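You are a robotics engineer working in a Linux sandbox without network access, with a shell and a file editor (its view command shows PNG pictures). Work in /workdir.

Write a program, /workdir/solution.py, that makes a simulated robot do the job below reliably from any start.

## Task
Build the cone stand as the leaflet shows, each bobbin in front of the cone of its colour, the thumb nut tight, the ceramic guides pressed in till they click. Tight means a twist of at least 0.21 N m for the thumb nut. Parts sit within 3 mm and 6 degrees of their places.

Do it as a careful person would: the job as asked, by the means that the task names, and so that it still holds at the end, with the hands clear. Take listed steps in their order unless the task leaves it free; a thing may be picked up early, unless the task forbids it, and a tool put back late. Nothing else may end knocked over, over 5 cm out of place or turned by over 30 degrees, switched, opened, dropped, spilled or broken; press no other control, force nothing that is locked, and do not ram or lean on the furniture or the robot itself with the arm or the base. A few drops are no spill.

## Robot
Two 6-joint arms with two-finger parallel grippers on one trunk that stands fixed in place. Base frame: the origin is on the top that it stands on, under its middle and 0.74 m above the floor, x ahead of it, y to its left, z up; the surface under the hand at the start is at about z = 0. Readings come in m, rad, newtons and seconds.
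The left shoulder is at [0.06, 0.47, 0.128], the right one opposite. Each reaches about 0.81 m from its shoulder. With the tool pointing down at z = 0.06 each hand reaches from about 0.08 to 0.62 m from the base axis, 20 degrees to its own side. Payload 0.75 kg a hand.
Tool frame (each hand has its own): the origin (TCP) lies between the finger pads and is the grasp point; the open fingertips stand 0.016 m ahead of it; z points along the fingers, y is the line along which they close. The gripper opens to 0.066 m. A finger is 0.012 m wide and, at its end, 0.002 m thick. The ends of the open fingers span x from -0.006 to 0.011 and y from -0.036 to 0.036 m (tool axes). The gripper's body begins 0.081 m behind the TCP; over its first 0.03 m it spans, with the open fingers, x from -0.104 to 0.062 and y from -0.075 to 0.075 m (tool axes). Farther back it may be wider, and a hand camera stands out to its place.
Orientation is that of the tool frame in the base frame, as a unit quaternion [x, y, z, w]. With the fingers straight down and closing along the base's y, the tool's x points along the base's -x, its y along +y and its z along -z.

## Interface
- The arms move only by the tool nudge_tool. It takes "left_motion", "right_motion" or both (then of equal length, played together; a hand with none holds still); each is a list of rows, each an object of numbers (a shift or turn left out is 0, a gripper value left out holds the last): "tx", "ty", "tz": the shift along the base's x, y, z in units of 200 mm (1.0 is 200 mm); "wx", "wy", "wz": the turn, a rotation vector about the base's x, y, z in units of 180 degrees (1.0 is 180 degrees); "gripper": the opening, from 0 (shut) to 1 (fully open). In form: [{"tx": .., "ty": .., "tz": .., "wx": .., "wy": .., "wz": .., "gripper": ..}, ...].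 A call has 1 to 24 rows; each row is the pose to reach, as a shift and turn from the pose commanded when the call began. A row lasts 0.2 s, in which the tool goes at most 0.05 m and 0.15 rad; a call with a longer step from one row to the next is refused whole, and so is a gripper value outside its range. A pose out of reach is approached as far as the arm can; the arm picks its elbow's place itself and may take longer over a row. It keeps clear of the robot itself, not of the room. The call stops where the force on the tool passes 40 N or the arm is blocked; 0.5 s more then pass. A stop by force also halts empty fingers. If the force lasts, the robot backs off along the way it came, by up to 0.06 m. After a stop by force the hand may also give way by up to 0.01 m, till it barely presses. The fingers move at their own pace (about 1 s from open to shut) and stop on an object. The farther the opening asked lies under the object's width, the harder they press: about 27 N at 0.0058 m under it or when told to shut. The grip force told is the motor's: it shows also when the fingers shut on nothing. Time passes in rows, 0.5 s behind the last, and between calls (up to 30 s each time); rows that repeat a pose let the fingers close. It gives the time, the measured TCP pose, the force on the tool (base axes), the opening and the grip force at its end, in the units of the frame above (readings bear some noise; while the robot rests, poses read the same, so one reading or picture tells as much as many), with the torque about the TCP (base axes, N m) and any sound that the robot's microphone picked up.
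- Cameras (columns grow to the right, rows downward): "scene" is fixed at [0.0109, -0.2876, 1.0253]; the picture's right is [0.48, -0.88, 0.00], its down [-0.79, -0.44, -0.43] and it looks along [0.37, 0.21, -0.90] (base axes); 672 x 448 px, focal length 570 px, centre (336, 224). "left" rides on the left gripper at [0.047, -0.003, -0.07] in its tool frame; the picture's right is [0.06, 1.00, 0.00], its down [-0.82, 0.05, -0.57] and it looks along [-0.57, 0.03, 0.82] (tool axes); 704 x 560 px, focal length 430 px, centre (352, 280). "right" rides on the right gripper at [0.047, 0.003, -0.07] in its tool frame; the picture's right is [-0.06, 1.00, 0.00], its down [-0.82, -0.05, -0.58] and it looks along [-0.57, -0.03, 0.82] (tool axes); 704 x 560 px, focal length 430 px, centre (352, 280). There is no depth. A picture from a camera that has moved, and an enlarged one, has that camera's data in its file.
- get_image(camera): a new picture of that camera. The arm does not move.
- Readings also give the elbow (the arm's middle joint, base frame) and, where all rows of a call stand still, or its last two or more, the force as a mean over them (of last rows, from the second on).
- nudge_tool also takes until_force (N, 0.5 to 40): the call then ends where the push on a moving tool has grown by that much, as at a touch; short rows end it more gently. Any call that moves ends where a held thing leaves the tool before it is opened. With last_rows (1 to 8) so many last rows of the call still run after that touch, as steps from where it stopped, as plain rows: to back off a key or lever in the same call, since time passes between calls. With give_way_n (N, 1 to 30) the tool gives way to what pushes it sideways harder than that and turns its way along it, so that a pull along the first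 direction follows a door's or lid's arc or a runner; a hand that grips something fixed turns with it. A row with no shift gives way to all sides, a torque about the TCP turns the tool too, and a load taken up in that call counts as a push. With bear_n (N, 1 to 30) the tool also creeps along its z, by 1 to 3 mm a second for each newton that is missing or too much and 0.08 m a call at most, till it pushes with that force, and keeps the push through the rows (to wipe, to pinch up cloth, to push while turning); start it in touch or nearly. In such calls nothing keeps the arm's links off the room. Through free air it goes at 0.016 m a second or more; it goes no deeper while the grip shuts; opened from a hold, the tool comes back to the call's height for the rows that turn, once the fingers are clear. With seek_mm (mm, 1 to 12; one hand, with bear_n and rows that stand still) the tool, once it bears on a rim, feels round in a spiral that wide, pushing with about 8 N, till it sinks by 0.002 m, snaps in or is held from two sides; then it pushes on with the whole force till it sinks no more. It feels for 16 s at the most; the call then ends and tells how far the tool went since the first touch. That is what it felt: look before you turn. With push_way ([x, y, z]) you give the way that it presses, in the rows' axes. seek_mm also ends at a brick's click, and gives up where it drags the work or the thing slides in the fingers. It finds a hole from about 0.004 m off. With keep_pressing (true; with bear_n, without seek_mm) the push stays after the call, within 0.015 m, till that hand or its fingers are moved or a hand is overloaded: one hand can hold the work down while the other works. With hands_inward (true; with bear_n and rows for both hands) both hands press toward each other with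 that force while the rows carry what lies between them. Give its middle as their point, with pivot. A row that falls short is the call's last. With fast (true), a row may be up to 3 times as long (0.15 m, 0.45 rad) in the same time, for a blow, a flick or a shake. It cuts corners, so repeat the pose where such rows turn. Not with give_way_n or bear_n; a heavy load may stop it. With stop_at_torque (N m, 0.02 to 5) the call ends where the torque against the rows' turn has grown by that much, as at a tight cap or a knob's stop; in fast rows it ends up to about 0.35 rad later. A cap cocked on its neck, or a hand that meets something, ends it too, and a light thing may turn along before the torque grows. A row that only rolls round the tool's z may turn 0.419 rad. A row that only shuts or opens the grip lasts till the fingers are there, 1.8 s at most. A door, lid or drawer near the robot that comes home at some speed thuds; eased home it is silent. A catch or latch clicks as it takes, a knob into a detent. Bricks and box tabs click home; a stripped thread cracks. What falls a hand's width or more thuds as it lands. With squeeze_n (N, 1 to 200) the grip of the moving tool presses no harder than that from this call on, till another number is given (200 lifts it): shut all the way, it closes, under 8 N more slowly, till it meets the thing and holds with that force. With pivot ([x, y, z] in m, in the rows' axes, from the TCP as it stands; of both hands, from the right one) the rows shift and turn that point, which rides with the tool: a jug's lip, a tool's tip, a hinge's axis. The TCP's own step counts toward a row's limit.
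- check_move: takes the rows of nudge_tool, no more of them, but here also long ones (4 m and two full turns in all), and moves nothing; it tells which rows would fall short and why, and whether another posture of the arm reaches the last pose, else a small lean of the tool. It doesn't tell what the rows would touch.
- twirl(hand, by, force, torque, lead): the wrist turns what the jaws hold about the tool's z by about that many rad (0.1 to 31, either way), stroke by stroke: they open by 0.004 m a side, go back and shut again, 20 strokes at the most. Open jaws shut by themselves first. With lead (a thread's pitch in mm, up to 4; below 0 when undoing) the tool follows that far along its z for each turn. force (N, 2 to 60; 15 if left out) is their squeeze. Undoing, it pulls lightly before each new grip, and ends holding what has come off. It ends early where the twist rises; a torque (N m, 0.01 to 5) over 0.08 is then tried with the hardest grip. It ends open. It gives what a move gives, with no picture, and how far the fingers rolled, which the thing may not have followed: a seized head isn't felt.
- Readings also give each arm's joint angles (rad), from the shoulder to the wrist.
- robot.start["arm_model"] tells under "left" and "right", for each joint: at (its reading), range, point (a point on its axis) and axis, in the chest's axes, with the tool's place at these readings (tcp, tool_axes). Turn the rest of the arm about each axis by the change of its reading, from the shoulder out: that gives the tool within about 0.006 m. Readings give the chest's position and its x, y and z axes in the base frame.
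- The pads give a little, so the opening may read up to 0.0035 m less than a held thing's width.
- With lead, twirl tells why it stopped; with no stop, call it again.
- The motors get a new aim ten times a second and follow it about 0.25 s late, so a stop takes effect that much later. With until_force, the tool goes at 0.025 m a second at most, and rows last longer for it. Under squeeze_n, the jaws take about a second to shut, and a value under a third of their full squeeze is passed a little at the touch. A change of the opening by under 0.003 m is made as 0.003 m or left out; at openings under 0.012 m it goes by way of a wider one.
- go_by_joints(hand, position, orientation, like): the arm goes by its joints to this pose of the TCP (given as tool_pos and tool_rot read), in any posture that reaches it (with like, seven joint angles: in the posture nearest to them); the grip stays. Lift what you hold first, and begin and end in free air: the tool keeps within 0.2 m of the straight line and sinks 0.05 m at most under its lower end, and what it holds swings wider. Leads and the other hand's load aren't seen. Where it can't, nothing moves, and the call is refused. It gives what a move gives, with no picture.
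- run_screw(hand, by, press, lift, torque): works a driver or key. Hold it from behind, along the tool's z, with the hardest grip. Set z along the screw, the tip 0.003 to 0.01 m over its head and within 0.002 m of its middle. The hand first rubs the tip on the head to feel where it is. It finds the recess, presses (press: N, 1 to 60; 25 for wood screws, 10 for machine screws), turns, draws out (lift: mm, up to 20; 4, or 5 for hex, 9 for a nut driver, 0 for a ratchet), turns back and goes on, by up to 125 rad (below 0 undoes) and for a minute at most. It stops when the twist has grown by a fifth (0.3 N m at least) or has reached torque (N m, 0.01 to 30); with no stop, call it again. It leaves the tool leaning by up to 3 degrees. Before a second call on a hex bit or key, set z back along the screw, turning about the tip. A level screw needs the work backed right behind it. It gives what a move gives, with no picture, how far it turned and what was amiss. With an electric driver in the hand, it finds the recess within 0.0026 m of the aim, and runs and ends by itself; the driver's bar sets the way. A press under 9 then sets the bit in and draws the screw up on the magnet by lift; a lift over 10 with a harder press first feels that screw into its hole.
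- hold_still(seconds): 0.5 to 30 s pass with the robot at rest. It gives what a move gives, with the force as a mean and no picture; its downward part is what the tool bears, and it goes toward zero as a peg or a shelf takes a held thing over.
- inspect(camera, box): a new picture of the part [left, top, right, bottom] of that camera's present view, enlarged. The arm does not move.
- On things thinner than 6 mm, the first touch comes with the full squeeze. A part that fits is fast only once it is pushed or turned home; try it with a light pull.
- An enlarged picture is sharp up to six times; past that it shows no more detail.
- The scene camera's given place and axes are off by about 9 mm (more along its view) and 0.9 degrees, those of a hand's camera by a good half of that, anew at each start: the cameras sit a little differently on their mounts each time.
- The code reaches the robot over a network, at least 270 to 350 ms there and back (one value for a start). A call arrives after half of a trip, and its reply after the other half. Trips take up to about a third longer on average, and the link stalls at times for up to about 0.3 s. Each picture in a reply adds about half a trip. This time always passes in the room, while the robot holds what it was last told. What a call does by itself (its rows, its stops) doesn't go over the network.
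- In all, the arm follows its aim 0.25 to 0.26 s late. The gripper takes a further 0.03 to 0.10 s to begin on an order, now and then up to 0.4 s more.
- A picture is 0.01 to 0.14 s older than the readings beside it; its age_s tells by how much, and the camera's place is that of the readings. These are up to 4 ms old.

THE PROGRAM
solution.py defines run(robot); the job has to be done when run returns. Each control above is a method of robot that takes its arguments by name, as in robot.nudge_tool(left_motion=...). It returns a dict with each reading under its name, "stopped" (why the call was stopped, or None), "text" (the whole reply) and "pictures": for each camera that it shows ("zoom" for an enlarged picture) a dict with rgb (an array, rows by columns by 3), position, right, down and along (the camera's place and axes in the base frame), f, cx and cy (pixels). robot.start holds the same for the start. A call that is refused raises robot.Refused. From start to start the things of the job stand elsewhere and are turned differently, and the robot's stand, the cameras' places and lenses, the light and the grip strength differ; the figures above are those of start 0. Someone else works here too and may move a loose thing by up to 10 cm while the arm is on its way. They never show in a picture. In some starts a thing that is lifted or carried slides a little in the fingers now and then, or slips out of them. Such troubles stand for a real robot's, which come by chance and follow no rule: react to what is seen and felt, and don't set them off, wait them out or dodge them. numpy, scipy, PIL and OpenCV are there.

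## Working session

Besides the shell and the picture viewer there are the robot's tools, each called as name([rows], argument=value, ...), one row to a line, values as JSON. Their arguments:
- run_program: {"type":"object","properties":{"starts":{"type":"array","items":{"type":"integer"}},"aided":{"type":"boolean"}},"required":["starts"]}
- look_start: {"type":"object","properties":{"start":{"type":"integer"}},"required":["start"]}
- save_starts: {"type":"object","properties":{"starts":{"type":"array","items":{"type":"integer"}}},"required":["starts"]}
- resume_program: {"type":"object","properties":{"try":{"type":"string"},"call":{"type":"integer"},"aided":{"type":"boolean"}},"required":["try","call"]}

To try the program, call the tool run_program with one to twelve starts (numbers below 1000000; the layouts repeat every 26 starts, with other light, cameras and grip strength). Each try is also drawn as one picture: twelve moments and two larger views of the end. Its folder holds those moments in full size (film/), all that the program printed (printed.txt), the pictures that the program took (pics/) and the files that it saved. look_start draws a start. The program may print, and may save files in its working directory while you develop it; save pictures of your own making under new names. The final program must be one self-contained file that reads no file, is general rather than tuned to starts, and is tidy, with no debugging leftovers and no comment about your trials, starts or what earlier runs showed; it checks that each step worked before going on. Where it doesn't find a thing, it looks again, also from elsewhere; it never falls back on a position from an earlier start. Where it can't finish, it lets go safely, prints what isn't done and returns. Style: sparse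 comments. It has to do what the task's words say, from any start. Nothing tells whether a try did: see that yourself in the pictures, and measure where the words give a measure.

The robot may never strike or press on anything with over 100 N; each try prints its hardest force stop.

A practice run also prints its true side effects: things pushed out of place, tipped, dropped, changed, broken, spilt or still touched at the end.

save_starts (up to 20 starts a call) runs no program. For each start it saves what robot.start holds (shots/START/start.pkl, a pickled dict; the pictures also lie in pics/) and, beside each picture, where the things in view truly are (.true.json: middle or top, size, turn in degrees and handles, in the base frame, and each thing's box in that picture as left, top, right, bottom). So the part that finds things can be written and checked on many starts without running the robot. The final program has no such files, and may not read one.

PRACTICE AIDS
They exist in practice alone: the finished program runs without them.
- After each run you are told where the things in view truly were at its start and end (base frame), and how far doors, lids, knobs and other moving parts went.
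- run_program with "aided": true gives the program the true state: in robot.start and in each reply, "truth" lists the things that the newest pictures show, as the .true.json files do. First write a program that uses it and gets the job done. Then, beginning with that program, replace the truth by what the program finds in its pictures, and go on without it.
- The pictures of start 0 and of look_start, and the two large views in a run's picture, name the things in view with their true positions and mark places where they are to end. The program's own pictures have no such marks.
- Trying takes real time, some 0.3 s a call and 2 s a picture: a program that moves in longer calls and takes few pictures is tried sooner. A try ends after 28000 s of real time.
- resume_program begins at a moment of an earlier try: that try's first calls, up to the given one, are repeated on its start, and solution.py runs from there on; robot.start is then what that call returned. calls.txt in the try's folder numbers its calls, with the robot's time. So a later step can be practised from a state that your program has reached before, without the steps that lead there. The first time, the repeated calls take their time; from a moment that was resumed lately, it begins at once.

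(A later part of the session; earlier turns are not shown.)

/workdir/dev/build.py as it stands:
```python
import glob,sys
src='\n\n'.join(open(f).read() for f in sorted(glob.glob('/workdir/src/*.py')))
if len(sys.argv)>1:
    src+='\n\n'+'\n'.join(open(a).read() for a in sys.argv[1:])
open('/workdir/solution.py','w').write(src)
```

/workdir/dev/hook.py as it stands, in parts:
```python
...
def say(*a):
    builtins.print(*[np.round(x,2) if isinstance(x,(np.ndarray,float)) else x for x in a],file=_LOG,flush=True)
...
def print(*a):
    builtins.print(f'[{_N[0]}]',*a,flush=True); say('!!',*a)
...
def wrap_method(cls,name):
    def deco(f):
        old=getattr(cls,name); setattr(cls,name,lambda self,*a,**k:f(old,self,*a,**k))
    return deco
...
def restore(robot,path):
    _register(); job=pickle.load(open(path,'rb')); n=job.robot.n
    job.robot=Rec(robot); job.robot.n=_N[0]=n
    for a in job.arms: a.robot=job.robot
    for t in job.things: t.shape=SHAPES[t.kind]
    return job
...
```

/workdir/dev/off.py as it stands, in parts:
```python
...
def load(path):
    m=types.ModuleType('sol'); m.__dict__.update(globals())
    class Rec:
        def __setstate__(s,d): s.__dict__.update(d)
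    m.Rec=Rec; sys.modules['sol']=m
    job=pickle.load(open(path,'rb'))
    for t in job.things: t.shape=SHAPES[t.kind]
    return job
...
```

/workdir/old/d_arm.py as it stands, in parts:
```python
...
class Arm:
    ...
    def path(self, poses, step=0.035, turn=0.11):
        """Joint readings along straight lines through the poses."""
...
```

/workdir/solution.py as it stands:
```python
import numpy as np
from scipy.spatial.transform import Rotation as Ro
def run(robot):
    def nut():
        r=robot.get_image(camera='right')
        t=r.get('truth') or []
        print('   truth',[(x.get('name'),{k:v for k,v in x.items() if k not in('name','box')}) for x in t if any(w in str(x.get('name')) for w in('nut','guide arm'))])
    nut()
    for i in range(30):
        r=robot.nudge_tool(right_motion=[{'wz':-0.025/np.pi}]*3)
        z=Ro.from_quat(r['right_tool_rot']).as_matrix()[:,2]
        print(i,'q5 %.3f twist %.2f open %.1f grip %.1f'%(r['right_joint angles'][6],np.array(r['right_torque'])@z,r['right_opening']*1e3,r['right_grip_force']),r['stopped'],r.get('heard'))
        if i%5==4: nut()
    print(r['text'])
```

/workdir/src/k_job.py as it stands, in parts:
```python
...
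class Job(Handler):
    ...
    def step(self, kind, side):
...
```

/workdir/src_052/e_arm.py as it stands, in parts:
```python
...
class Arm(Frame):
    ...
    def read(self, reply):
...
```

View /workdir/v/a.png

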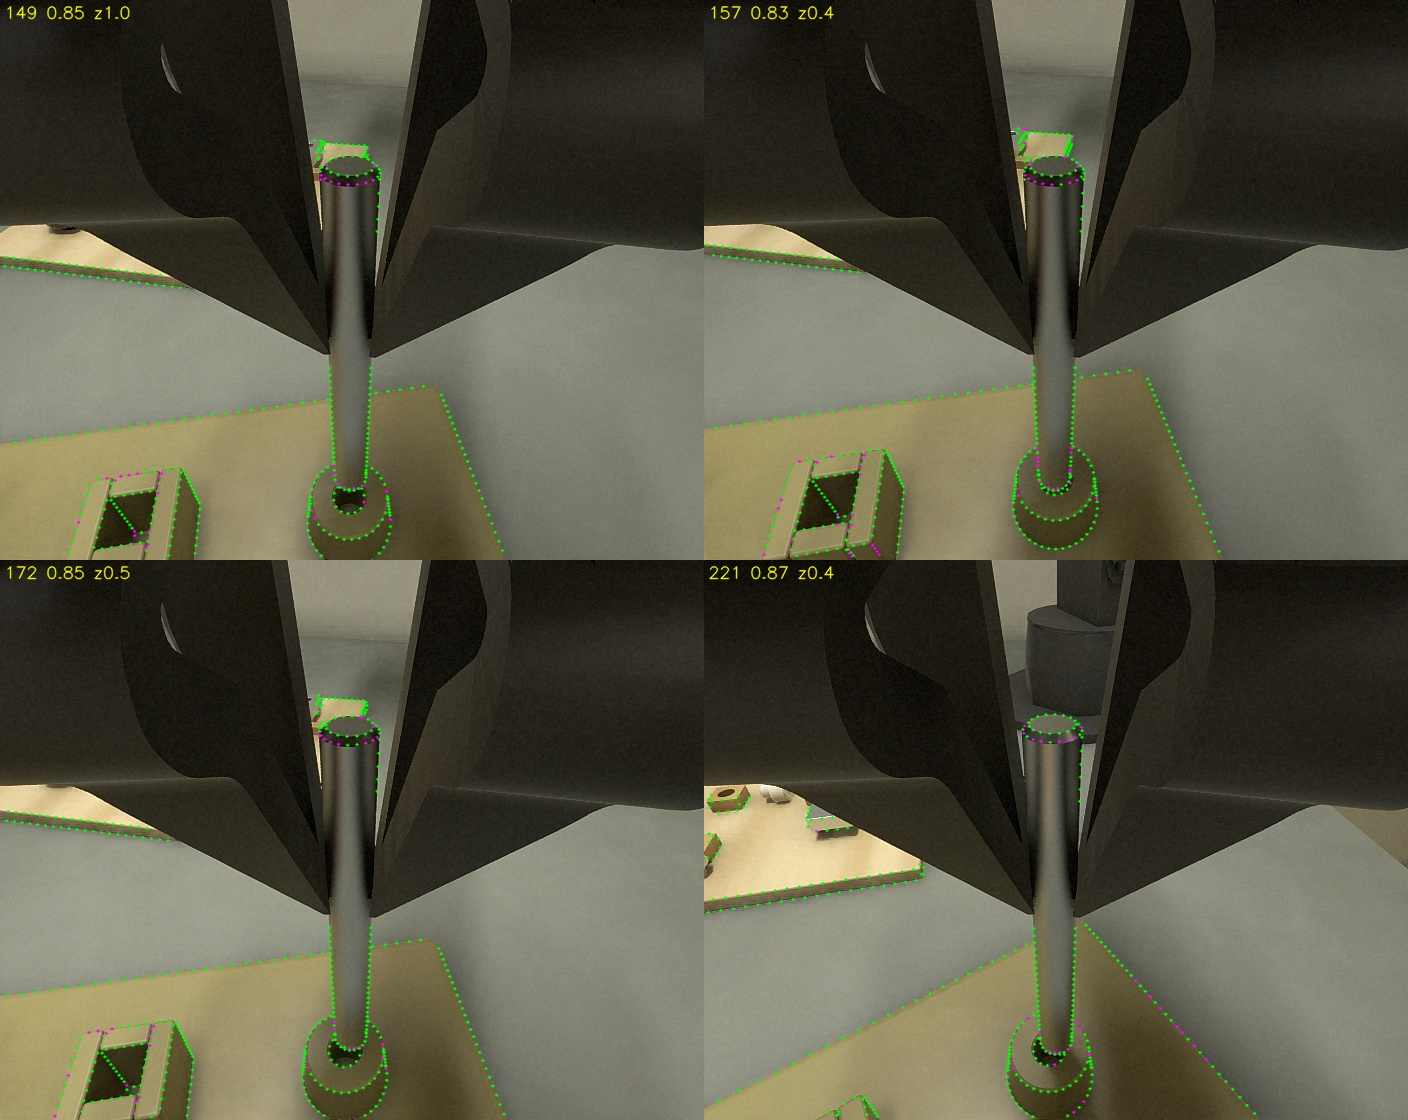

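```bash
cd /workdir; cat > dev/short.py <<'EOF'
import sys,re,glob,collections
import numpy as np
ENT=dict(bobbin=15.9,spindle=17.9,dish=87.1,felt=83.1,holder=77.1,cone=77.1,mast=27.9,guidearm=24.2,washer=15.2,nut=12,guide=7)
rows=collections.defaultdict(list)
for d in sorted(glob.glob(f'/workdir/runs/{sys.argv[1]}_start*')):
    for b in open(d+'/log.txt').read().split('== checkpoint ')[1:]:
        name=b.split()[0].rstrip('01')
        if name not in ENT: continue
        L=[l for l in b.split('\n') if 'wide try' not in l and 'vague' not in l and 'recheck' not in l]; out=[]
        def off(l):
            m=re.match(r'\s+off \[(.*)\]',l); return np.array(m.group(1).split(),float) if m else None
        for i in range(len(L)-3):
            if 'track' in L[i] and all(off(L[i+k]) is not None for k in (1,2,3)) and off(L[i+1])[2]>ENT[name]-1:
                e=off(L[i+2]); s='%.0f'%(e[2]-ENT[name])
                if off(L[i+4]) is not None: s+='>%.0f'%(off(L[i+4])[2]-ENT[name])
                out.append(s)
        rows[name].append(','.join(out))
for k,v in rows.items(): print(k,' | '.join(v))
EOF
python3 dev/short.py 052; cat > /tmp/l.py <<'EOF'
exec(open('/workdir/dev/off.py').read())
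for d in sorted(glob.glob('/workdir/runs/052_*')):
    for n in ('spindle1','guidearm0'):
        J=load(glob.glob(f'{d}/ck/*_{n}.pkl')[0]); a=J.left if n[0]=='s' else J.right
        print(d[-3:],n[0],np.round(a.lag.x[6:12]*1e3),np.round(a.lag.x[12:]*1e3),end='   ')
    print()
EOF
OMP_NUM_THREADS=1 python3 /tmp/l.py
```

```text
bobbin -2>-10 | -2>-8 | -2>-7 | -2>-7 | -6 | -2>-4 | -5 | -1>-6 | -2>-6 | -6 | -5 | -2>-8 | -1>-5 | -3 | -5 | -3 | -5 | -1>-4 | -4 | -4 | -3 | -2>-7 | -2>-7 | -1>-7
spindle -2>-11 | -2>-13 | -4 | -6 | -0,-0,-6 | -0,-0,-1>-9 | -0,-3>-15 | 0,-6 | -6 | 1,0,-3 | -4 | -1>-15 | -2>-13 | -7 | -1>-15 | 1,-5 | -1>-14 | 2,2,2,0,-0,3,2,0,2,1,4,3,2,-1>-1,-8 | -2>-13 | -6 | -0,-2>-14 | -7 | 1,1,0,-0,-1>-14 | -4
dish -9 | -4 | -10 | -3 | -5 | -5 | -6 | -6 | -6 | -7 | -7 | -8 | -6 | -4 | -8 | -6 | -8 | -9 | -6 | -4 | -7 | -6 | -4 | -7
felt -5 | -5 | -7 | -6 | -5 | -6 | -5 | -7 | -6 | -6 | -7 | -8 | -7 | -4 | -7 | -5 | -4 |  | -8 | -9 | -6,-7 | -7 | -8 | -6
holder -4 | -5 | -6 | -7 | -4 | -7 | -10 | -7 | -7 | -8 | -9 | -8 | -5 | -2>-8 | -8 | -9 | -8 | -5 | -5 | -6 | -1>-3,-4 | -9 | -7 | -6
cone -5 | -5 | -6 | -6 | -2,-5 | -4 | -5 | -5 | -7 | -6 | -9 | -5 | -5 | -4 | -7 | -4 | -4 | -3 | -5 | -4 | -6 | -5 | -4 | -4
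mast -5 | -0,-8 | 1,1,0,0,0,0,-7 | -5 | -6 | -0,-4 | 0,1,1,1,-7 | 1,0,-6 | -2>-14 | -4 | -4 | -4
guidearm -7,-9,-1,-6,-1>-1,-9 | -7 | -8 | -6 | -6 | -8 | -6,-6 | -6 | -6 | -7 | -6 | -6
washer -7 | -9 | -6 | -5 | -7 | -5 | -7 | -9 | -7 | -6 | -8 | 
nut -6 | -6 | -5 | -5 | -5 | -5 | -3>-5 | -6 | -5 | -5 | -6 | -5
guide -5 | -4 | -6 | -5 | -5 | -6 | -4 | -5 | -5 | -1>-2,-2>-2,-1,-1>-1,-1>-1,-1,-6 | -6 | -4 | -6 | -5 | -5 | -5 | -6 | -5 | -6 | -5 | -6 | -4 | -3 | -4
262 s [  1. -36.  -5.   3.   0.   1.] [ 2. 21. 10.  3.  3.  3.]   262 g [ -1. -24.  -2.   0.  -1.   1.] [ 1. 23.  8.  1.  3.  2.]   
265 s [  0. -27.  -2.   0.  -6.  -1.] [ 3. 20.  8.  2.  4.  2.]   265 g [  1. -20.  -3.   1.  -4.  -1.] [ 2. 20.  7.  2.  2.  3.]   
266 s [  1. -28.   1.  -2.  -4.   1.] [ 2. 22.  6.  1.  4.  3.]   266 g [  4. -24.  -0.   2.  -3.  -1.] [ 2. 21.  9.  2.  3.  3.]   
267 s [ -0. -27.  -8.   1.  -2.   1.] [ 3. 20.  9.  2.  3.  3.]   267 g [  2. -25.  -1.   3.  -4.  -0.] [ 2. 21.  8.  2.  4.  2.]   
268 s [  2. -27.  -6.   1.  -1.   1.] [ 3. 21.  8.  3.  4.  3.]   268 g [  2. -20.  -9.   0.   1.   1.] [ 1. 20.  8.  2.  5.  2.]   
271 s [  2. -29.   1.  -3.  -3.   1.] [ 2. 23.  9.  1.  3.  3.]   271 g [ -0. -25.  -3.   1.  -2.  -1.] [ 3. 21.  8.  2.  3.  1.]   
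272 s [ -0. -31.  -4.  -2.   1.   1.] [ 3. 18.  9.  2.  3.  2.]   272 g [  0. -24.  -5.   3.  -1.  -2.] [ 2. 20.  6.  1.  3.  2.]   
275 s [  2. -29.  -3.  -1.  -1.   1.] [ 3. 21.  6.  3.  3.  3.]   275 g [  0. -21.  -1.   0.  -3.  -0.] [ 4. 22.  6.  1.  3.  3.]   
276 s [  2. -29.  -1.  -0.  -2.   0.] [ 3. 21.  7.  3.  4.  3.]   276 g [  1. -25.  -3.   4.  -1.   2.] [ 3. 21.  9.  1.  4.  3.]   
279 s [  0. -23.  -3.  -1.  -2.   1.] [ 2. 18. 10.  2.  3.  3.]   279 g [  2. -23.  -5.  -0.  -1.  -0.] [ 1. 22.  9.  1.  4.  4.]   
282 s [  2. -25.  -4.   2.  -4.   1.] [ 3. 21.  7.  1.  3.  3.]   282 g [  2. -24.  -1.  -0.  -4.  -2.] [ 3. 23.  9.  1.  5.  2.]   
284 s [ -1. -31.  -1.   0.  -2.   0.] [ 3. 22.  4.  2.  1.  2.]   284 g [ -1. -25.  -4.   2.  -4.  -1.] [ 2. 21. 11.  2.  4.  3.]   
```

```bash
cd /workdir; cat dev/x9.py; cat > dev/x10.py <<'EOF'
@wrap_method(Arm,'follow')
def _(old,self,path,*a,**k):
    q0=self.q.copy(); s=old(self,path,*a,**k)
    say(f'        {self.robot.n} follow want {np.round((path[-1]-q0)*1e3)} got {np.round((self.q-q0)*1e3)} F {np.round(self.force)} sag {np.round(self.lag.x[7:9]*1e3)} fr {np.round(self.lag.x[13:15]*1e3)} off {np.round(self.lag.x[:3]*1e3,1)}'); return s
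def run(robot):
    job=restore(robot,'/workdir/runs/052_start276/ck/0131_spindle1.pkl')
    job.step('spindle',1)
EOF
python3 dev/build.py dev/hook.py dev/x10.py
```

```text
def grid(robot,ck,kind,side,n=14):
    job=restore(robot,ck)
    parent, places, z, entry, drop = SEATS[kind]
    seat = Seat(job.placed[parent, side if parent == 'spindle' else 0], *places[side], z, entry, drop); part=job.part_for(kind,side)
    L=job.fetch(part,seat)
    if L is job.left:
      job.trays[job.right].known=False
      for t in job.things:
        if t.arm is job.right and not t.fitted and not t.large: t.known=False
    old=Handler.dip
    def dip(self,arm,seat,h,sw=0):
        H=rot(EZ*heading_of(L.tool)); off=lambda:np.round((H.T@(part.T[:3,3]-seat.at()[:3,3]))*1e3,1)
        p=off(); old(self,arm,seat,h,sw); OUT.append(f'{off()}'+('s' if sw else '')+('+' if h<seat.entry-.0072 else ''))
    Handler.dip=dip; Handler.slide_home=lambda *a:True
    for k in range(n):
        OUT=[]
        try: job.mate(L,seat)
        except Trouble as t: OUT.append(str(t))
        print(*OUT,np.round((inv(L.tool)@part.T)[:3,3]*1e3))
        job.lift(L,.035)
def run(robot): grid(robot,'/workdir/runs/045_start250/ck/0121_spindle0.pkl','spindle',0)
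```

resume_program(try="052_start276", call=131)

```text
start 276: the program ran to its end; ended at 320 s after 34 calls; force stops 0; side effects: none; picture: runs/054_start276/film.png
truly, at the start (base frame, m): cone stand base middle [0.319, -0.08, 0.021], turned -156.0 degrees; square mast middle [0.429, -0.401, 0.121], turned -87.0 degrees; spindle middle [0.33, 0.126, 0.062], turned 81.0 degrees; cone dish middle [0.357, 0.299, 0.015], turned 81.0 degrees; felt pad middle [0.26, 0.21, 0.02], turned 81.0 degrees; cone holder middle [0.268, 0.369, 0.022], turned 106.0 degrees; brown thread cone middle [0.427, 0.197, 0.05], turned 81.0 degrees; large brown bobbin middle [0.355, -0.42, 0.015], turned 93.0 degrees; spindle middle [0.409, 0.114, 0.062], turned 81.0 degrees; cone dish middle [0.343, 0.21, 0.015], turned 81.0 degrees; felt pad middle [0.248, 0.133, 0.02], turned 81.0 degrees; cone holder middle [0.257, 0.277, 0.027], turned -132.0 degrees; blue thread cone middle [0.441, 0.286, 0.05], turned 81.0 degrees; large blue bobbin middle [0.336, -0.351, 0.015], turned 118.0 degrees; guide arm middle [0.276, -0.339, 0.022], turned -87.0 degrees; thumb nut middle [0.417, -0.257, 0.018], turned 93.0 degrees
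truly, at the end (base frame, m): cone stand base middle [0.227, -0.062, 0.021], turned -158.0 degrees; square mast middle [0.428, -0.401, 0.121], turned -87.0 degrees; cone dish middle [0.357, 0.299, 0.015], turned 81.0 degrees; felt pad middle [0.26, 0.21, 0.02], turned 81.0 degrees; cone holder middle [0.268, 0.369, 0.022], turned 106.0 degrees; brown thread cone middle [0.427, 0.197, 0.05], turned 81.0 degrees; spindle middle [0.167, -0.096, 0.067], turned 57.0 degrees; cone dish middle [0.343, 0.21, 0.015], turned 81.0 degrees; felt pad middle [0.248, 0.133, 0.02], turned 81.0 degrees; cone holder middle [0.257, 0.277, 0.027], turned -132.0 degrees; blue thread cone middle [0.441, 0.286, 0.05], turned 81.0 degrees; large blue bobbin middle [0.186, -0.03, 0.02], turned 149.0 degrees; guide arm middle [0.275, -0.338, 0.022], turned -87.0 degrees; thick washer middle [0.42, -0.327, 0.019], turned 93.0 degrees; thumb nut middle [0.417, -0.257, 0.018], turned 92.0 degrees; ceramic thread guide middle [0.341, -0.237, 0.017], turned 170.0 degrees
```

```bash
cd /workdir; sed -n '/grip 8/,$p' runs/054_start276/log.txt | cut -c1-190 | sed 's/  */ /g'
```

```text
 143 grip 8.7
 144 follow want [ -0. -45. -88. 1. 133. -2.] got [ 1. -41. -90. -1. 137. 2.] F [-1. 0. -4.] sag [-27. -3.] fr [20. 6.] off [ 1.5 -1.8 -7.4]
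 [145] track 0.88 z0.9 0.3s base79 left93 spin85 cone91
 146 follow want [ 592. 286. -461. 3. 165. -3.] got [ 591. 302. -464. 4. 166. -3.] F [ 2. -2. 0.] sag [-38. -3.] fr [18. 6.] off [ 1.7 -1.7 -7.6]
 [147] track 0.83 z2.1 0.3s base85 righ89 guid84 spin81
 148 follow want [ 1. -11. 31. -4. -30. 2.] got [ -0. -4. 29. -1. -31. -0.] F [ 3. -13. -0.] sag [-41. -2.] fr [20. 6.] off [ 1.8 -1.6 -7.7]
 148 go miss [ 0.5 -0.7 -2.7] [ 0.1 0.2 -0. ] F [ 3. -13. -0.] 8.7
 [149] track 0.82 z0.8 0.2s base85 righ90 guid80 spin80
 150 follow want [ 2. -10. 24. -4. -27. 2.] got [ 2. -10. 26. -4. -32. -1.] F [ 4. -12. 0.] sag [-42. -2.] fr [20. 6.] off [ 1.8 -1.6 -7.7]
 151 follow want [-1. 4. -3. -0. 5. 3.] got [-1. -1. -3. 1. 11. 1.] F [-1. 6. -3.] sag [-42. -3.] fr [20. 7.] off [ 1.8 -1.6 -7.7]
 152 follow want [ 0. 1. 0. -1. -5. 3.] got [ 0. 0. -1. 1. -6. 5.] F [ 2. -6. -1.] sag [-42. -2.] fr [20. 7.] off [ 1.8 -1.6 -7.7]
 153 follow want [ 0. 4. 2. -2. 1. -2.] got [ 0. -0. 2. -3. 2. -3.] F [ 1. -1. -1.] sag [-41. -3.] fr [21. 7.] off [ 1.8 -1.6 -7.7]
 off [-0. 0.8 24.3] tilt 0.6
 154 follow want [ 0. 23. 0. 0. 0. 0.] got [-0. 11. 3. -1. -3. 0.] F [-1. 2. -1.] sag [-41. -3.] fr [21. 7.] off [ 1.8 -1.6 -7.7]
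 off [-0.5 -0.4 16.8] tilt 0.2
 off [-0.5 -0.4 16.8] tilt 0.2
 155 follow want [ 0. 26. 0. 0. 0. 0.] got [ 1. 13. -2. -1. 0. 1.] F [ 0. 2. -1.] sag [-41. -3.] fr [21. 7.] off [ 1.8 -1.6 -7.7]
 off [-0.6 -1.1 10.3] tilt 0.7
 [156] track 0.80 z1.6 0.3s base84 righ88 guid76 spin80
 off [-0.1 -1.5 10.4] tilt 0.3
 off [-0.1 -1.5 10.4] tilt 0.3
 157 follow want [ -2. 8. 22. 3. -35. 0.] got [ -1. 4. 22. 1. -31. 2.] F [ 0. 7. -3.] sag [-41. -3.] fr [21. 7.] off [ 1.8 -1.6 -7.7]
 157 go miss [-0.3 0.5 2.3] [-0. -0.1 0. ] F [ 0. 7. -3.] 8.7
 [158] track 0.79 z1.2 0.3s base82 righ87 guid75 spin82
 off [ 0. -1.1 2.3] tilt 0.2
 159 follow want [-2. 9. -2. 3. -5. -2.] got [-3. 2. -7. 4. 1. -4.] F [-0. 0. 1.] sag [-41. -3.] fr [21. 7.] off [ 1.8 -1.6 -7.7]
 159 go miss [ 0.2 -0.2 5.5] [-0.3 -0. -0. ] F [-0. 0. 1.] 8.7
 [160] track 0.79 z2.2 0.2s base82 righ89 guid68 spin82
 off [ 0.2 -0. 3.8] tilt 0.1
 161 follow want [ -0. 8. 16. -0. -22. 0.] got [ -1. 1. 14. 1. -24. -3.] F [-0. 0. 1.] sag [-41. -3.] fr [21. 7.] off [ 1.8 -1.6 -7.7]
 161 go miss [ 0.2 -0.9 4.6] [-0.6 -0.1 -0.1] F [-0. 0. 1.] 8.7
 [162] track 0.78 z1.7 0.2s base81 righ89 guid75 spin74
 off [0.4 1. 0. ] tilt 0.2
 163 grip 15.6
 164 follow want [ -0. -23. -173. 1. 196. -3.] got [ 1. -33. -175. 2. 198. -2.] F [-0. 3. -4.] sag [-32. -2.] fr [19. 6.] off [ 1.8 -1.7 -7.7]
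 [165] track 0.87 z1.5 0.2s base88 righ93 guid83 spin87
 off [ 0.1 -0. -0.4] tilt 0.1
```

```bash
cd /workdir; for s in 266 272; do awk '/checkpoint mast0/,/checkpoint guidearm0/' runs/052_start$s/log.txt | sed -n '/grip 1[0-5]/,$p' | uniq | cut -c1-130 | sed 's/  */ /g' | head -48; done
```

```text
 390 grip 13.3
 [392] track 0.82 z1.4 0.2s righ96 mast82 wash64 nut69
 [394] track 0.84 z3.2 0.3s base82 left90 mast79 spin70 spin72 dish85 dish91 felt72 felt69 cone86 cone91
 395 go miss [-0.2 0.3 -0.2] [ 0.1 -0. 0.2] F [2. 8. 2.] 13.3
 [396] track 0.83 z1.5 0.4s base77 left89 mast73 spin73 spin66 dish88 dish89 felt74 felt72 cone87 cone91
 off [ 1.5 0.1 32.5] tilt 0.7
 off [ 2.3 1.1 28.8] tilt 0.5
 402 go miss [-0.3 -0.1 -0.9] [-0.1 0.2 0. ] F [-2. -4. -5.] 13.3
 [403] track 0.83 z1.8 0.3s base85 left88 mast72 spin70 spin66 dish87 dish91 felt73 felt69 cone87 cone92
 off [ 1. 1.6 34.5] tilt 0.7
 off [ 0.3 1. 28.5] tilt 0.2
 406 go miss [ 1.4 0.2 -0.5] [-0.2 -0.1 0.3] F [ 1. 2. -3.] 13.3
 [407] track 0.83 z2.0 0.3s base85 left88 mast68 spin67 spin64 dish88 dish91 felt73 felt72 cone87 cone91
 off [ 0.9 -0.7 30.9] tilt 0.3
 off [ 0.8 -1.7 28.4] tilt 0.4
 413 go miss [-0.3 -0.1 -0.8] [-0.1 0.3 -0.3] F [-3. -5. -6.] 13.3
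 [414] track 0.83 z1.7 0.3s base84 left87 mast68 spin71 spin69 dish85 dish91 felt77 felt71 cone88 cone92
 off [ 0.1 0.8 32.8] tilt 0.6
 off [-0.5 0.4 28.4] tilt 0.1
 418 go miss [ 0.2 -1. -1.3] [-0.3 0. -0.1] F [-4. -6. -5.] 13.3
 [419] track 0.83 z1.1 0.4s base82 left87 mast72 spin71 spin69 dish88 dish90 felt70 felt75 cone86 cone93
 off [ 0.9 0.8 34.4] tilt 0.9
 off [ 0. -0.9 28.3] tilt 0.1
 422 go miss [ 0. -0.3 0.2] [-0.2 -0.1 0. ] F [-0. -2. -3.] 13.3
 [423] track 0.83 z1.3 0.3s base82 left89 mast72 spin70 spin66 dish88 dish92 felt72 felt73 cone86 cone92
 off [ 0.6 1. 32.6] tilt 0.7
 off [-0.2 0.7 28.4] tilt 0.0
 429 go miss [ 1. 0.1 -0. ] [-0. -0.1 0.2] F [ 2. 3. -1.] 13.3
 [430] recheck moved mast [-4.22 -1.96 -0.2 ] [ 0.64 -1.04 0.02] score 0.77
 [430] track 0.84 z0.7 0.3s base77 left90 mast80 spin70 spin67 dish85 dish92 felt71 felt74 cone86 cone93
 off [ 0.5 0.2 33.1] tilt 0.6
 off [-1.7 -2.6 21.1] tilt 0.9
 [435] track 0.85 z1.7 0.5s base82 left88 mast81 spin68 spin67 dish82 dish91 felt78 felt73 cone88 cone93
 off [-0.5 -1.5 21. ] tilt 0.5
 436 go miss [ 0.6 -0.6 0.7] [-0.1 0.1 -0.2] F [3. 4. 2.] 13.3
 [437] track 0.83 z1.6 0.5s base77 left89 mast79 spin74 spin73 dish79 dish87 felt70 felt76 cone87 cone93
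 off [ 0.2 -0.8 0.6] tilt 0.2
 438 grip 20.1
 [440] track 0.84 z1.0 0.4s base83 left92 mast77 spin64 spin64 dish88 dish86 felt73 felt66 cone86 cone91
 off [ 0. -0. 0.6] tilt 0.1
== checkpoint guidearm0 call 440 cpu 187 03:30:10
 361 grip 13.4
 [363] track 0.80 z1.9 0.3s righ94 mast82 wash73 nut70
 [366] track 0.82 z3.2 0.4s base81 left88 bobb81 bobb81 mast82 spin58 spin73 dish86 dish90 felt72 cone91 cone90
 367 go miss [ 0.5 0.5 -1.2] [-0. -0. -0.3] F [3. 9. 2.] 13.4
 [368] track 0.82 z1.5 0.5s base83 left90 bobb83 bobb82 mast80 spin55 spin68 dish85 dish87 felt74 cone90 cone91
 off [-0.6 -1. 34.2] tilt 0.9
 off [-0.6 1. 28.1] tilt 0.0
 371 go miss [-0.2 -2.3 -1.4] [-0.4 0.2 0.1] F [-1. -3. -3.] 13.4
 [372] track 0.82 z0.9 0.4s base85 left91 bobb83 bobb72 mast77 spin55 spin70 dish83 dish91 felt67 cone91 cone92
 off [-1.4 0.4 31.7] tilt 0.4
 off [-1.6 0.2 29.1] tilt 0.1
 378 go miss [ 0.8 -0.2 2.1] [0.1 0. 0.1] F [ 2. 2. -0.] 13.4
 [379] track 0.81 z0.8 0.4s base81 left89 bobb84 bobb81 mast77 spin60 spin68 dish84 dish91 felt66 cone91 cone90
 off [-1.1 1.5 30.8] tilt 0.4
 off [-0.5 1. 28.9] tilt 0.2
 385 go miss [ 0.1 -0.8 -2.8] [-0.3 0.1 0.1] F [-2. -2. -4.] 13.4
 [386] track 0.82 z1.6 0.4s base80 left91 bobb84 bobb82 mast78 spin61 spin71 dish87 dish89 felt70 cone91 cone91
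 off [-0.6 -2.1 36.4] tilt 1.1
 off [-0. -1.9 28.8] tilt 0.2
 391 go miss [-0.6 0.7 0.3] [ 0. -0.1 0.2] F [ 1. 0. -4.] 13.4
 [392] track 0.82 z1.0 0.4s base82 left93 bobb85 bobb78 mast78 spin55 spin69 dish88 dish91 felt69 cone89 cone91
 off [ 0.2 -0.1 31.5] tilt 0.5
 off [ 1.1 1.9 21. ] tilt 0.8
 [398] track 0.82 z1.3 0.4s base86 left92 bobb83 bobb78 mast76 spin55 spin72 dish86 dish90 felt72 cone90 cone90
 off [ 0.2 1.7 20.9] tilt 0.7
 399 go miss [0.2 0.6 0.9] [ 0.2 -0. 0.2] F [2. 4. 2.] 13.4
 [400] track 0.83 z2.3 0.5s base85 left94 bobb83 bobb81 mast78 spin67 spin71 dish90 dish90 felt79 cone93 cone93
 off [-0.1 0.5 1. ] tilt 0.4
 401 grip 19.6
 [403] track 0.81 z1.9 0.5s base76 left95 bobb81 bobb72 mast78 spin60 spin64 dish87 dish87 felt73 cone89 cone91
 off [0. 0. 0.8] tilt 0.1
== checkpoint guidearm0 call 403 cpu 141 03:27:11
```

```bash
cd /workdir; awk '/checkpoint guide1/,/checkpoint square/' runs/052_start268/log.txt | sed -n '/grip 1[0-9]/,$p' | uniq | cut -c1-110 | sed 's/  */ /g' | head -50;  awk '/checkpoint guide1/,/checkpoint square/' runs/052_start282/log.txt | uniq | grep -v "go miss" | cut -c1-130 | sed 's/  */ /g' | head -50
```

```text
 593 grip 14.4
 [596] track 0.71 z2.0 0.3s base61 left89 bobb72 bobb66 mast82 guid55 guid70 spin59 dish70 dish79 cone71 cone
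 597 go miss [-0.1 0.6 0.3] [-0. 0.2 0.2] F [3. 5. 4.] 14.4
 [598] track 0.72 z1.3 0.4s base66 left89 bobb72 bobb75 mast83 guid59 guid65 spin59 dish69 dish81 cone63 cone
 off [ 1.2 -0.5 13.1] tilt 1.0
 off [-0.1 0.7 6.1] tilt 0.1
 off [0.6 2.1 5.1] tilt 0.6
 604 go miss [ 0.1 0.9 -0.3] [-0.1 0.1 -0.1] F [1. 4. 0.] 14.4
 [605] track 0.71 z1.1 0.5s base63 left87 bobb74 bobb76 mast81 guid58 guid65 spin59 dish77 dish81 cone65 cone
 off [ 1.7 -0.9 11.8] tilt 0.6
 off [1.1 0.3 5.4] tilt 0.6
 off [1.6 1.7 5.2] tilt 0.8
 611 go miss [ 0.7 -0.7 -0.8] [ 0.2 -0.1 -0.2] F [ 1. 0. -4.] 14.4
 [612] track 0.71 z0.7 0.8s base67 left91 bobb73 bobb77 mast77 guid53 guid64 spin55 dish66 dish83 cone62 cone
 off [ 1.6 -0.5 13.2] tilt 0.9
 off [0.7 2.5 5.6] tilt 0.4
 615 go miss [-0.1 0.4 -1.6] [-0.1 -0. -0.1] F [0. 4. 2.] 14.4
 [616] track 0.72 z0.6 0.8s base71 left89 bobb73 bobb71 mast80 guid55 guid65 spin55 dish73 dish85 cone63 cone
 off [ 1.4 -0.7 12.6] tilt 1.0
 off [0.5 0.2 6.2] tilt 0.3
 off [0.9 0.2 6. ] tilt 0.4
 620 go miss [-0. -0.1 -1. ] [-0.1 -0.1 0.1] F [-2. -3. -5.] 14.4
 [621] track 0.72 z0.5 0.6s base68 left91 bobb73 bobb76 mast84 guid54 guid64 spin55 dish64 dish84 cone65 cone
 off [ 1.5 -1.1 14.1] tilt 0.9
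 off [-0. 1.8 6.2] tilt 0.4
 off [0.8 3.8 6.1] tilt 0.4
 625 go miss [ 0.4 -0.9 -1. ] [ 0.2 -0.1 -0.2] F [ 0. 1. -1.] 14.4
 [626] track 0.72 z0.5 1.1s base65 left86 bobb74 bobb73 mast76 guid65 spin56 dish71 dish82 cone69 cone77 MISS
 off [ 0.8 0.2 10.8] tilt 0.7
 off [0.7 2. 6.3] tilt 0.3
 630 go miss [ 0.6 -0.4 -1. ] [-0.1 0.1 -0.1] F [-0. -2. -4.] 14.4
 [631] track 0.75 z1.2 0.6s base66 left88 bobb73 bobb75 mast87 guid79 guid68 spin54 dish69 dish84 cone72 cone
 off [ 1.4 -0.3 12.3] tilt 0.8
 off [-1.6 2.5 1.4] tilt 0.9
 [637] track 0.73 z0.9 0.9s base69 left83 bobb72 bobb75 mast76 guid65 spin55 dish65 dish82 cone76 cone80 MISS
 off [-1.9 1.9 1.7] tilt 0.8
 638 grip 21.6
 [640] track 0.76 z1.4 0.4s base66 left90 bobb74 bobb75 mast82 guid81 guid81 spin60 dish60 dish84 cone64 cone
 off [-0.2 0. 1.5] tilt 0.2
 [642] track 0.77 z2.6 0.5s base76 left87 bobb78 bobb78 guid83 wash42 nut73 guid68 guid85 spin55 dish86 cone8
 643 grip 0.0
 644 go miss [ 0.7 0.5 -1.1] [ 0.1 -0.2 0.1] F [2. 6. 4.] 0.0
 645 go miss [0.6 0.6 0.7] [ 0.2 -0.2 -0.1] F [1. 2. 1.] 0.0
 646 go miss [0.3 0.6 0.6] [ 0.2 -0.1 -0.1] F [-1. 1. 0.] 0.0
 647 go miss [ 0.2 -1.1 5.5] [ 0.9 -0.3 -0.1] F [ 3. 5. 10.] 0.0
648 >> nudge_tool None snap
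 648 go miss [ 0.9 -1.7 7.8] [ 0.9 -0.6 -0.2] F [ 0. -4. 12.] 0.0
 649 go miss [-0.7 -0. -0.5] [0. 0.2 0. ] F [-1. -4. -3.] 0.0
== checkpoint square call 650 cpu 200 03:46:24
== checkpoint guide1 call 594 cpu 220 03:45:05
 [596] track 0.80 z1.9 0.3s base78 righ87 guid59 dish82
 off [-180.7 153.2 -196.4] tilt 89.8
plan guide right Spot tilt 90 take 6 at [ 382. -185. 17.] 2.4s
 [598] track 0.78 z1.2 0.2s righ83 guid72
 [600] track 0.78 z1.3 0.1s righ85 guid72
 602 grip 14.4
 [605] track 0.77 z1.1 0.2s righ90 guid64
 608 grip 21.3
 [611] track 0.76 z1.3 0.2s base68 righ87 guid51
 off [ -96.2 161.2 -196.4] tilt 89.9
plan guide right Seat tilt 60 take 47 at [ 300. -210. 17.] 0.4s
 [613] track 0.86 z1.1 0.1s righ89 guid78
 [615] track 0.85 z1.5 0.1s righ89 guid76
 617 grip 14.4
!! the guide cannot be set down as it is held; trying again
 619 grip 14.4
!! the guide cannot be set down as it is held; trying again
 621 grip 14.4
 [625] track 0.86 z3.2 0.2s righ90 guid64
 628 grip 21.3
 [631] track 0.81 z1.6 0.3s base70 righ87 guid68
 off [-103. 156.5 -204.6] tilt 0.6
plan guide right Seat tilt -0 take 49 at [ 300. -210. 17.] 0.0s
 [633] track 0.84 z0.9 0.1s righ87 guid77
 [635] track 0.88 z1.0 0.1s righ88 guid84
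 637 grip 14.4
 [640] track 0.79 z2.6 0.6s base71 left84 mast86 guid75 nut63 guid68 spin62 spin58 dish78 dish80 cone84 cone81
 [642] track 0.79 z1.5 0.4s base77 left85 mast84 guid73 nut66 guid65 spin54 spin54 dish74 dish88 cone87 cone83
 off [ 0.6 0.8 11. ] tilt 0.6
 off [ 0.2 -1. 2.9] tilt 0.7
 [646] track 0.77 z1.7 1.3s base77 left88 mast53 guid76 spin63 spin52 dish80 dish89 cone85 cone80 MISS guide arm 0.38 MISS bobbin
 off [-0.5 -1.1 2.9] tilt 0.9
 647 grip 21.3
 [649] track 0.81 z2.3 0.9s base78 left86 mast80 guid77 wash53 nut74 guid84 spin45 spin56 dish80 dish87 cone84 cone79
 off [-0.1 0.2 2.3] tilt 0.8
 [651] track 0.79 z2.3 0.7s base78 left72 righ87 bobb71 bobb75 guid76 wash47 nut79 guid70 guid73 spin57 dish46 dish89 felt54 cone
 652 grip 0.0
656 >> nudge_tool None snap
== checkpoint square call 658 cpu 235 03:47:29
```

```bash
cd /workdir; cat src/i_plan.py
```

```text
# ---------------------------------------------------------------- choosing holds

def heading_of(tool):
    return float(np.arctan2(-tool[0, 1], tool[1, 1]))


def hold_on(part, R, upturned):
    """The tool's pose in the part's axes. The nut is held on the wrist's axis."""
    height = UPTURNED[part.kind] if upturned and part.kind in UPTURNED else HOLDS[part.kind][0]
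    return pose(EZ * height * MM - R @ (TIP * (part.kind != 'nut', 1, 1)), R)


class Seat:
    """Where a part goes on its parent. It meets the parent `entry` above that and is let go `drop` above; in mm."""

    def __init__(self, parent, x, y, z, entry, drop=0.0):
        self.parent, self.local = parent, pose(np.array([x, y, z]) * MM)
        self.entry, self.drop = entry * MM, drop * MM

    def at(self, height=0.0):
        return self.parent.T @ self.local @ pose(EZ * height)

    def offset(self, part):
        return apply(inv(self.at()), part.T[:3, 3])

    def turn(self, part):
        """By how much the part is turned in the seat, where that makes a difference."""
        period = HOLDS[part.kind][2] * DEG
        return wrap(yaw_of(inv(self.at()) @ part.T), period) if period else 0.0

    def has(self, part):
        lean = angle_between(part.axis, self.at()[:3, 2])
        offset = self.offset(part)
        return norm(offset) < 2.6 * MM and norm(offset[:2]) < 1.8 * MM and max(lean, abs(self.turn(part))) < 5.5 * DEG


class Spot:
    """A free place to lay a part down."""

    def __init__(self, T, drop=0.0):
        self.T, self.entry, self.drop = T, drop + 0.02, drop

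    def at(self, height=0.0):
        return raised(self.T, height)


class Planner(Finder):
    """Chooses how to hold things. A hold that leaves no room for error costs more than is fair."""

    FAIR = 3.5

    def rough_cost(self, arm, tool, rise):
        stretch = max(arm.stretch(tool), arm.stretch(raised(tool, rise)))
        if stretch > 0.588 or tool[2, 2] > -0.45 or abs(tool[2, 1]) > 0.55:
            return np.inf
        away = abs(wrap(heading_of(tool) - arm.bearing(tool[:3, 3])))
        return (0.5 * np.arccos(min(-tool[2, 2], 1)) + abs(tool[2, 1]) + 0.4 * away + 25 * max(stretch - 0.55, 0)
                + self.FAIR * (stretch > 0.582))

    def tight_cost(self, arm, thing, tool, rise, opening):
        """How cramped a grasp is; infinite where the hand can't get there and straight up from there."""
        body = self.room(apply(tool, BODY_POINTS), ignore=[thing])
        tips = self.room(apply(tool, hand_points(opening)[0][len(BODY_POINTS):]), ignore=[thing])
        q = arm.joints_for(tool) if body > 4 * MM and tips > -0.5 * MM else None
        if q is None or arm.joints_for(raised(tool, rise), q) is None:
            return np.inf
        if any(self.hand_room(arm, raised(tool, h), opening, [thing], q) < -0.5 * MM for h in spaced(0, rise, 0.025)):
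            return np.inf
        marginal = body < 8 * MM or q[4] < 0.4 or np.abs(arm.limits - q[:, None]).min() < 0.16
        return (0.3 * max(2 - tips / MM, 0) + 0.06 * max(25 - body / MM, 0) + self.FAIR * marginal + self.ill_luck(tool)
                + 3 * max(0.8 - q[4], 0) + 3 * max(q[4] - 2.0, 0) + 2 * max(abs(q[5]) - 2.6, 0))

    def cheapest(self, arm, thing, T, holds, rise, opening, bound=np.inf):
        """The cost and the best of these holds on a thing at T, if it beats the bound."""
        best = None
        for rough, hold in sorted(((self.rough_cost(arm, T @ h, rise), h) for h in holds), key=lambda c: c[0]):
            if rough >= bound:
                break
            cost = rough + self.tight_cost(arm, thing, T @ hold, rise, min(opening, arm.FULL))
            if cost < bound:
                bound, best = cost, hold
        return (np.inf if best is None else bound), best

    def holds_round(self, part, T, hold):
        """The holds that are the same as this one, as the part looks the same when turned."""
        period = HOLDS[part.kind][2]
        level = 0 if period else np.arctan2(T[2, 1], T[2, 0]) - np.arctan2(hold[1, 1], hold[0, 1]) + np.pi / 2
        return [flat_pose(0, 0, 0, level + a) @ hold for a in np.arange(0, 360, period or 15) * DEG]

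    def way_in(self, arm, part, hold, seat, bound=np.inf):
        T = seat.at(seat.drop)
        return self.cheapest(arm, part, T, self.holds_round(part, T, hold), seat.entry - seat.drop + 0.02,
                             (HOLDS[part.kind][1] + 6) * MM, bound)

    def plan(self, arm, part, T, seat, most):
        """A hold that serves both for taking the part at T and for seating it, or None."""
        leans = [angle_between(pose_[:3, 2], EZ) for pose_ in (T, seat.at())]
        tilts = np.arange(-172.5, 181, 7.5) * DEG
        seated = isinstance(seat, Seat)
        if seated and part.kind == 'nut':
            tilts = tilts[np.abs(tilts) < 10 * DEG]

        def awkward(tilt):
            """The nut is best turned upright, and the camera has to see a part from the side."""
            return seated * (8 * abs(tilt) if part.kind == 'nut' else np.clip(-5 * tilt, 0, 1))

        def least(tilt):
            return 0.5 * sum(abs(abs(tilt) - lean) for lean in leans) + awkward(tilt)

        rise = self.rise(part, T)
        for spare in (12, 7):
            bound, best = most, None
            for tilt in sorted(tilts, key=least):
                if least(tilt) >= bound or max(abs(abs(tilt) - lean) for lean in leans) > 63 * DEG:
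                    continue
                holds = self.holds_round(part, T, hold_on(part, hand_axes(0.0, tilt), T[2, 2] < -0.7))
                cost, hold = self.cheapest(arm, part, T, holds, rise, (HOLDS[part.kind][1] + spare) * MM, bound)
                if hold is not None:
                    cost += awkward(tilt)
                    cost += self.way_in(arm, part, hold, seat, bound - cost)[0]
                    if cost < bound:
                        bound, best = cost, (hold, spare * MM)
            if best:
                return best
        return None

    def rise(self, part, T):
        """How far the part has to be lifted to come free."""
        P = apply(T, part.shape.skin)
        return next((h for h in spaced(0.045, 0.125, 0.01) if self.room(P + EZ * h, ignore=[part]) > 0.008), 0.045)

    def places(self, arm, part):
        """Free places on the trays or the table with room for the part, the handiest first."""
        grid = [(x, y) for x in spaced(0.15, 0.42, 0.03) for y in spaced(-0.57, 0.33, 0.03)]
        size = min(norm(part.shape.high - part.shape.low) / 2 + 0.015, 0.06)
        disc = np.array([(r * np.cos(a), r * np.sin(a)) for r in spaced(0, size, 0.01) for a in spaced(0, 6, 0.4)])
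        given = []
        for place in sorted(np.array(grid), key=lambda p: abs(norm(p - arm.shoulder[:2]) - 0.36) + 0.1 * abs(p[1])):
            level = self.level_at(*place)
            if (all(norm(place - other) > 0.07 for other in given)
                    and self.room(np.c_[place + disc, np.full(len(disc), level + 3 * MM)], ignore=[part]) > 2.5 * MM
                    and all(abs(self.level_at(*p) - level) < MM for p in place + disc[-16:])):
                given.append(place)
                yield (*place, level)

    def standing(self, arm, part, place, drop=0.0):
        return [] if part.kind in SLENDER else [Spot(resting(part.shape, arm.bearing(place), 0, *place), drop)]

    def lying(self, arm, part, place, drop=0.0):
        poses = [resting(part.shape, arm.bearing(place) + turn * DEG, tilt * DEG, *place)
                 for tilt in TILTS.get(part.kind, ()) if 80 < tilt < 180 for turn in (180, 0, 90, -90)]
        return [Spot(T, drop) for T in poses if self.room(apply(raised(T, 0.008), part.shape.skin), ignore=[part]) > 0.007]

    def stopovers(self, part, seat, most):
        """Spots from which the part can go on: standing ones, then lying ones."""
        arm, upright = part.arm, []
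        for place in islice(self.places(arm, part), 4):
            for spot in self.standing(arm, part, place):
                if self.plan(arm, part, spot.T, seat, most):
                    upright.append(spot)
                    yield spot
        for place in islice(self.places(arm, part), 4 * (part.axis[2] < 0.7)):
            for spot in self.lying(arm, part, place)[:2]:
                if any(self.plan(arm, part, spot.T, goal, most) for goal in upright[:1] + [seat]):
                    yield spot

    def choose(self, part, seat, fussy):
        """The arm, hold and goal for the part's next trip: straight to its seat, or to a spot from which it can get there."""
        arms = sorted(self.arms, key=lambda arm: arm is not part.arm)
        for most in (self.FAIR, np.inf) if fussy else (np.inf,):
            for arm in arms[:1 if part.kind == 'nut' else 2]:
                plan = self.plan(arm, part, part.T, seat, most)
                if plan:
                    return arm, plan, seat
            for spot in self.stopovers(part, seat, most):
                for arm in arms:
                    plan = self.plan(arm, part, part.T, spot, most)
                    if plan:
                        return arm, plan, spot
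        raise NoWay(f'no hand can get at the {part.kind}')
```

```bash
cd /workdir; sed -n '/^class Fit/,/^def scan/p' src/d_vision.py; ls runs/052_start268/ck runs/052_start266/ck | tr '\n' ' '; export OMP_NUM_THREADS=1; python3 dev/ov.py 052_start268 598,616,626,631 2 1
```

```text
class Fit:
    """Moves the camera and the bodies, within their spreads, till the model's edges lie on the picture's."""

    def __init__(self, view, bodies, spread):
        self.view, self.bodies, self.spread = view, bodies, spread
        self.start = view.T.copy(), [b.T.copy() for b in bodies]
        self.z = np.zeros(spread.shape[1])
        self.score, self.cov = 0.0, np.eye(len(self.z))

    def put(self, z):
        self.z = z
        self.view.T = shifted(self.start[0], self.spread @ z)
        for b, T in zip(self.bodies, self.start[1]):
            if b.spread is not None:
                b.T = shifted(T, b.spread @ z)

    def sample(self, step):
        self.P, self.tangent, self.weight, self.owner = trace(self.view, self.bodies, step)
        self.local = np.zeros_like(self.P)
        for i in np.unique(self.owner):
            self.local[self.owner == i] = apply(inv(self.bodies[i].T), self.P[self.owner == i])

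    def linearise(self):
        """Picture places, normals and the motion of each point with each unknown."""
        view, P = self.view, self.P
        for i in np.unique(self.owner):
            P[self.owner == i] = apply(self.bodies[i].T, self.local[self.owner == i])
        R, eye = view.T[:3, :3], view.T[:3, 3]
        C = (P - eye) @ R
        lens = (R.T[None, :2] - C[:, :2, None] / C[:, 2, None, None] * R[:, 2]) * (view.f / C[:, 2])[:, None, None]
        t = unit(np.einsum('nij,nj->ni', lens, self.tangent))

        def motion(rows, origin):
            return np.concatenate([lens[rows], np.cross((P[rows] - origin)[:, None], lens[rows])], 2)

        J = -motion(slice(None), eye) @ self.spread
        for i in np.unique(self.owner):
            b, rows = self.bodies[i], self.owner == i
            if b.spread is not None:
                J[rows] += motion(rows, b.T[:3, 3]) @ b.spread
        return view.project(P), np.c_[-t[:, 1], t[:, 0]], J

    def search(self, seed, count=400, rounds=7):
        """A coarse search by chance over the whole spread. Returns a few different good guesses."""
        self.sample(9)
        if len(self.P) < 8:
            return [self.z]
        uv, normal, J = self.linearise()
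        rng = np.random.default_rng(seed)
        pick = rng.permutation(len(uv))[:220]
        uv, normal, J, w = uv[pick], normal[pick], J[pick], self.weight[pick] / self.weight[pick].sum()
        gain, axes = np.linalg.eigh(np.einsum('nik,nil->kl', J, J) / len(uv))
        gain = np.sqrt(np.maximum(gain, 1e-9))
        Z = rng.normal(size=(3 * count, len(self.z))) * 1.2 * (gain > 1.5) @ axes.T
        Z[0] = 0
        first = np.clip(0.4 * gain.max(), 2.0, 14)
        for width in np.geomspace(first, 1.5, rounds):
            moved = uv + (Z @ J.reshape(-1, len(self.z)).T).reshape(len(Z), -1, 2)
            score = self.view.nearness(moved, normal, width) @ w - 0.002 * ((Z + self.z) ** 2).sum(1)
            best = Z[np.argsort(-score)[:count // 10]]
            jitter = np.minimum(0.8 * width / gain, 0.7) * rng.normal(size=(count, len(self.z))) @ axes.T
            Z = np.vstack([best, best[(rng.random(count) ** 2 * len(best)).astype(int)] + jitter])
        guesses = []
        for z in best:
            if len(guesses) < 3 and all(norm((z - other) @ axes * gain) > 3 for other in guesses):
                guesses.append(z)
        return [self.z + z for z in guesses]

    def refine(self, widths=(3, 2, 1.4, 1, 0.8, 0.7)):
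        for n, width in enumerate(widths):
            if n % 3 == 0:
                self.sample(6)
            if len(self.P) < 6:
                self.score = 0.0
                for b in self.bodies:
                    b.support = b.seen = b.weakest = 0.0
                return self
            uv, normal, J = self.linearise()
            A = np.einsum('ni,nik->nk', normal, J)
            offset, strength = self.view.edges_across(uv, normal, np.ceil(2.5 * width + 1))
            dz, rows = np.zeros_like(self.z), np.arange(len(uv))
            for _ in range(3):
                like = strength ** 2 / (1 + ((offset - (A @ dz)[:, None]) / (1.3 * width)) ** 2) ** 2
                k = like.argmax(1)
                w = self.weight * like[rows, k] / 1.0 ** 2
                H = (A.T * w) @ A + np.eye(len(dz))
                dz = np.linalg.solve(H, A.T @ (w * offset[rows, k]) - self.z)
            self.put(self.z + dz)
        self.miss = offset[rows, k] - A @ dz
        self.uv, self.normal = uv + J @ dz, normal
        self.match = (strength > 0.2).astype(float) * np.exp(-0.5 * ((offset - (A @ dz)[:, None]) / 1.0) ** 2)
        self.match = self.match.max(1)
        self.cov = np.linalg.inv(H)
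        for i, b in enumerate(self.bodies):
            rows = self.owner == i
            b.seen = float(self.weight[rows].sum())
            b.support = float(self.match[rows] @ self.weight[rows] / (b.seen + 2))
            ways = (normal[rows] @ unit(np.array([[1, 0], [1, 1], [0, 1], [-1, 1]])).T) ** 4 * self.weight[rows, None]
            b.weakest = float((self.match[rows] @ ways / (ways.sum(0) + 1)).min())
        self.score = float(self.match @ self.weight / (self.weight.sum() + 2))
        return self

    def solve(self, tries=1, enough=0.8):
        results = []
        for seed in range(tries):
            if seed % 2:
                self.put(np.random.default_rng(seed).normal(size=len(self.z)))
            for z in self.search(seed):
                self.put(z)
                self.refine((3, 2, 1.2))
                results.append((self.score - 0.002 * self.z @ self.z, self.z))
            self.put(max(results, key=lambda r: r[0])[1])
            if self.refine((1.5, 1, 0.7)).score > enough:
                break
        return self


def tone(rgb):
    v = np.log(np.maximum(rgb, 0) + 10)
    return np.stack([v.mean(-1), v[..., 0] - v[..., 1], v[..., 2] - v[..., 1]], -1)


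def likeness(tones, kind, name):
    """How well each tone meets a colour of this kind of thing, 0 to 1."""
    def like(wanted):
        tolerance = np.array([0.45, 0.11, 0.13]) + 0.15 * np.abs(wanted) * (0, 1, 1)
        return np.exp(-0.5 * (((tones - wanted) / tolerance) ** 2).sum(-1))

    own = like(COLOURS[kind][name])
    return np.maximum(own, like(THREAD[name])) if kind == 'bobbin' else own


def surface_tones(view, bodies, body, count=10):
    """The tones of a grid of pixels that show this body."""
    corners = view.project(apply(body.T, body.shape.skin))
    low, high = np.clip(corners.min(0), 0, (view.w, view.h)), np.clip(corners.max(0), 0, (view.w, view.h))
    uv = np.stack(np.meshgrid(*np.linspace(low, high, count + 2)[1:-1].T), -1).reshape(-1, 2)
    uv = uv[view.clear(uv)]
    D, eye = view.rays(uv), view.T[:3, 3]
    own = first_hit([body], eye, D)
    uv = np.rint(uv[np.isfinite(own) & (own <= first_hit(bodies, eye, D))]).astype(int)
    return tone(np.exp(view.smooth[uv[:, 1], uv[:, 0]]) - 40)


def scan(view, shape, poses, tile, width, painted):
runs/052_start266/ck: 0011_hunt3.pk 0012_hunt9.pk 0022_hunt17.pk 0023_hunt18.pk 0026_base.pkl 0043_bobbin0.pkl 0070_bobbin1.pkl 0093_spindle0.pkl 0135_spindle1.pkl 0170_dish0.pkl 0191_dish1.pkl 0215_felt0.pkl 0239_felt1.pkl 0260_holder0.pkl 0285_holder1.pkl 0313_cone0.pkl 0350_cone1.pkl 0380_mast0.pkl 0440_guidearm0.pkl 0468_washer0.pkl 0495_nut0.pkl 0644_guide0.pkl 0683_guide1.pkl 0715_square.pkl 0721_end.pkl  runs/052_start268/ck: 0011_hunt9.pk 0012_hunt10.pk 0020_hunt14.pk 0025_hunt17.pk 0026_hunt18.pk 0029_base.pkl 0049_bobbin0.pkl 0077_bobbin1.pkl 0102_spindle0.pkl 0128_spindle1.pkl 0163_dish0.pkl 0190_dish1.pkl 0217_felt0.pkl 0241_felt1.pkl 0262_holder0.pkl 0285_holder1.pkl 0310_cone0.pkl 0333_cone1.pkl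 0359_mast0.pkl 0387_guidearm0.pkl 0413_washer0.pkl 0434_nut0.pkl 0548_guide0.pkl 0584_guide1.pkl 0650_square.pkl 0665_end.pkl 
```

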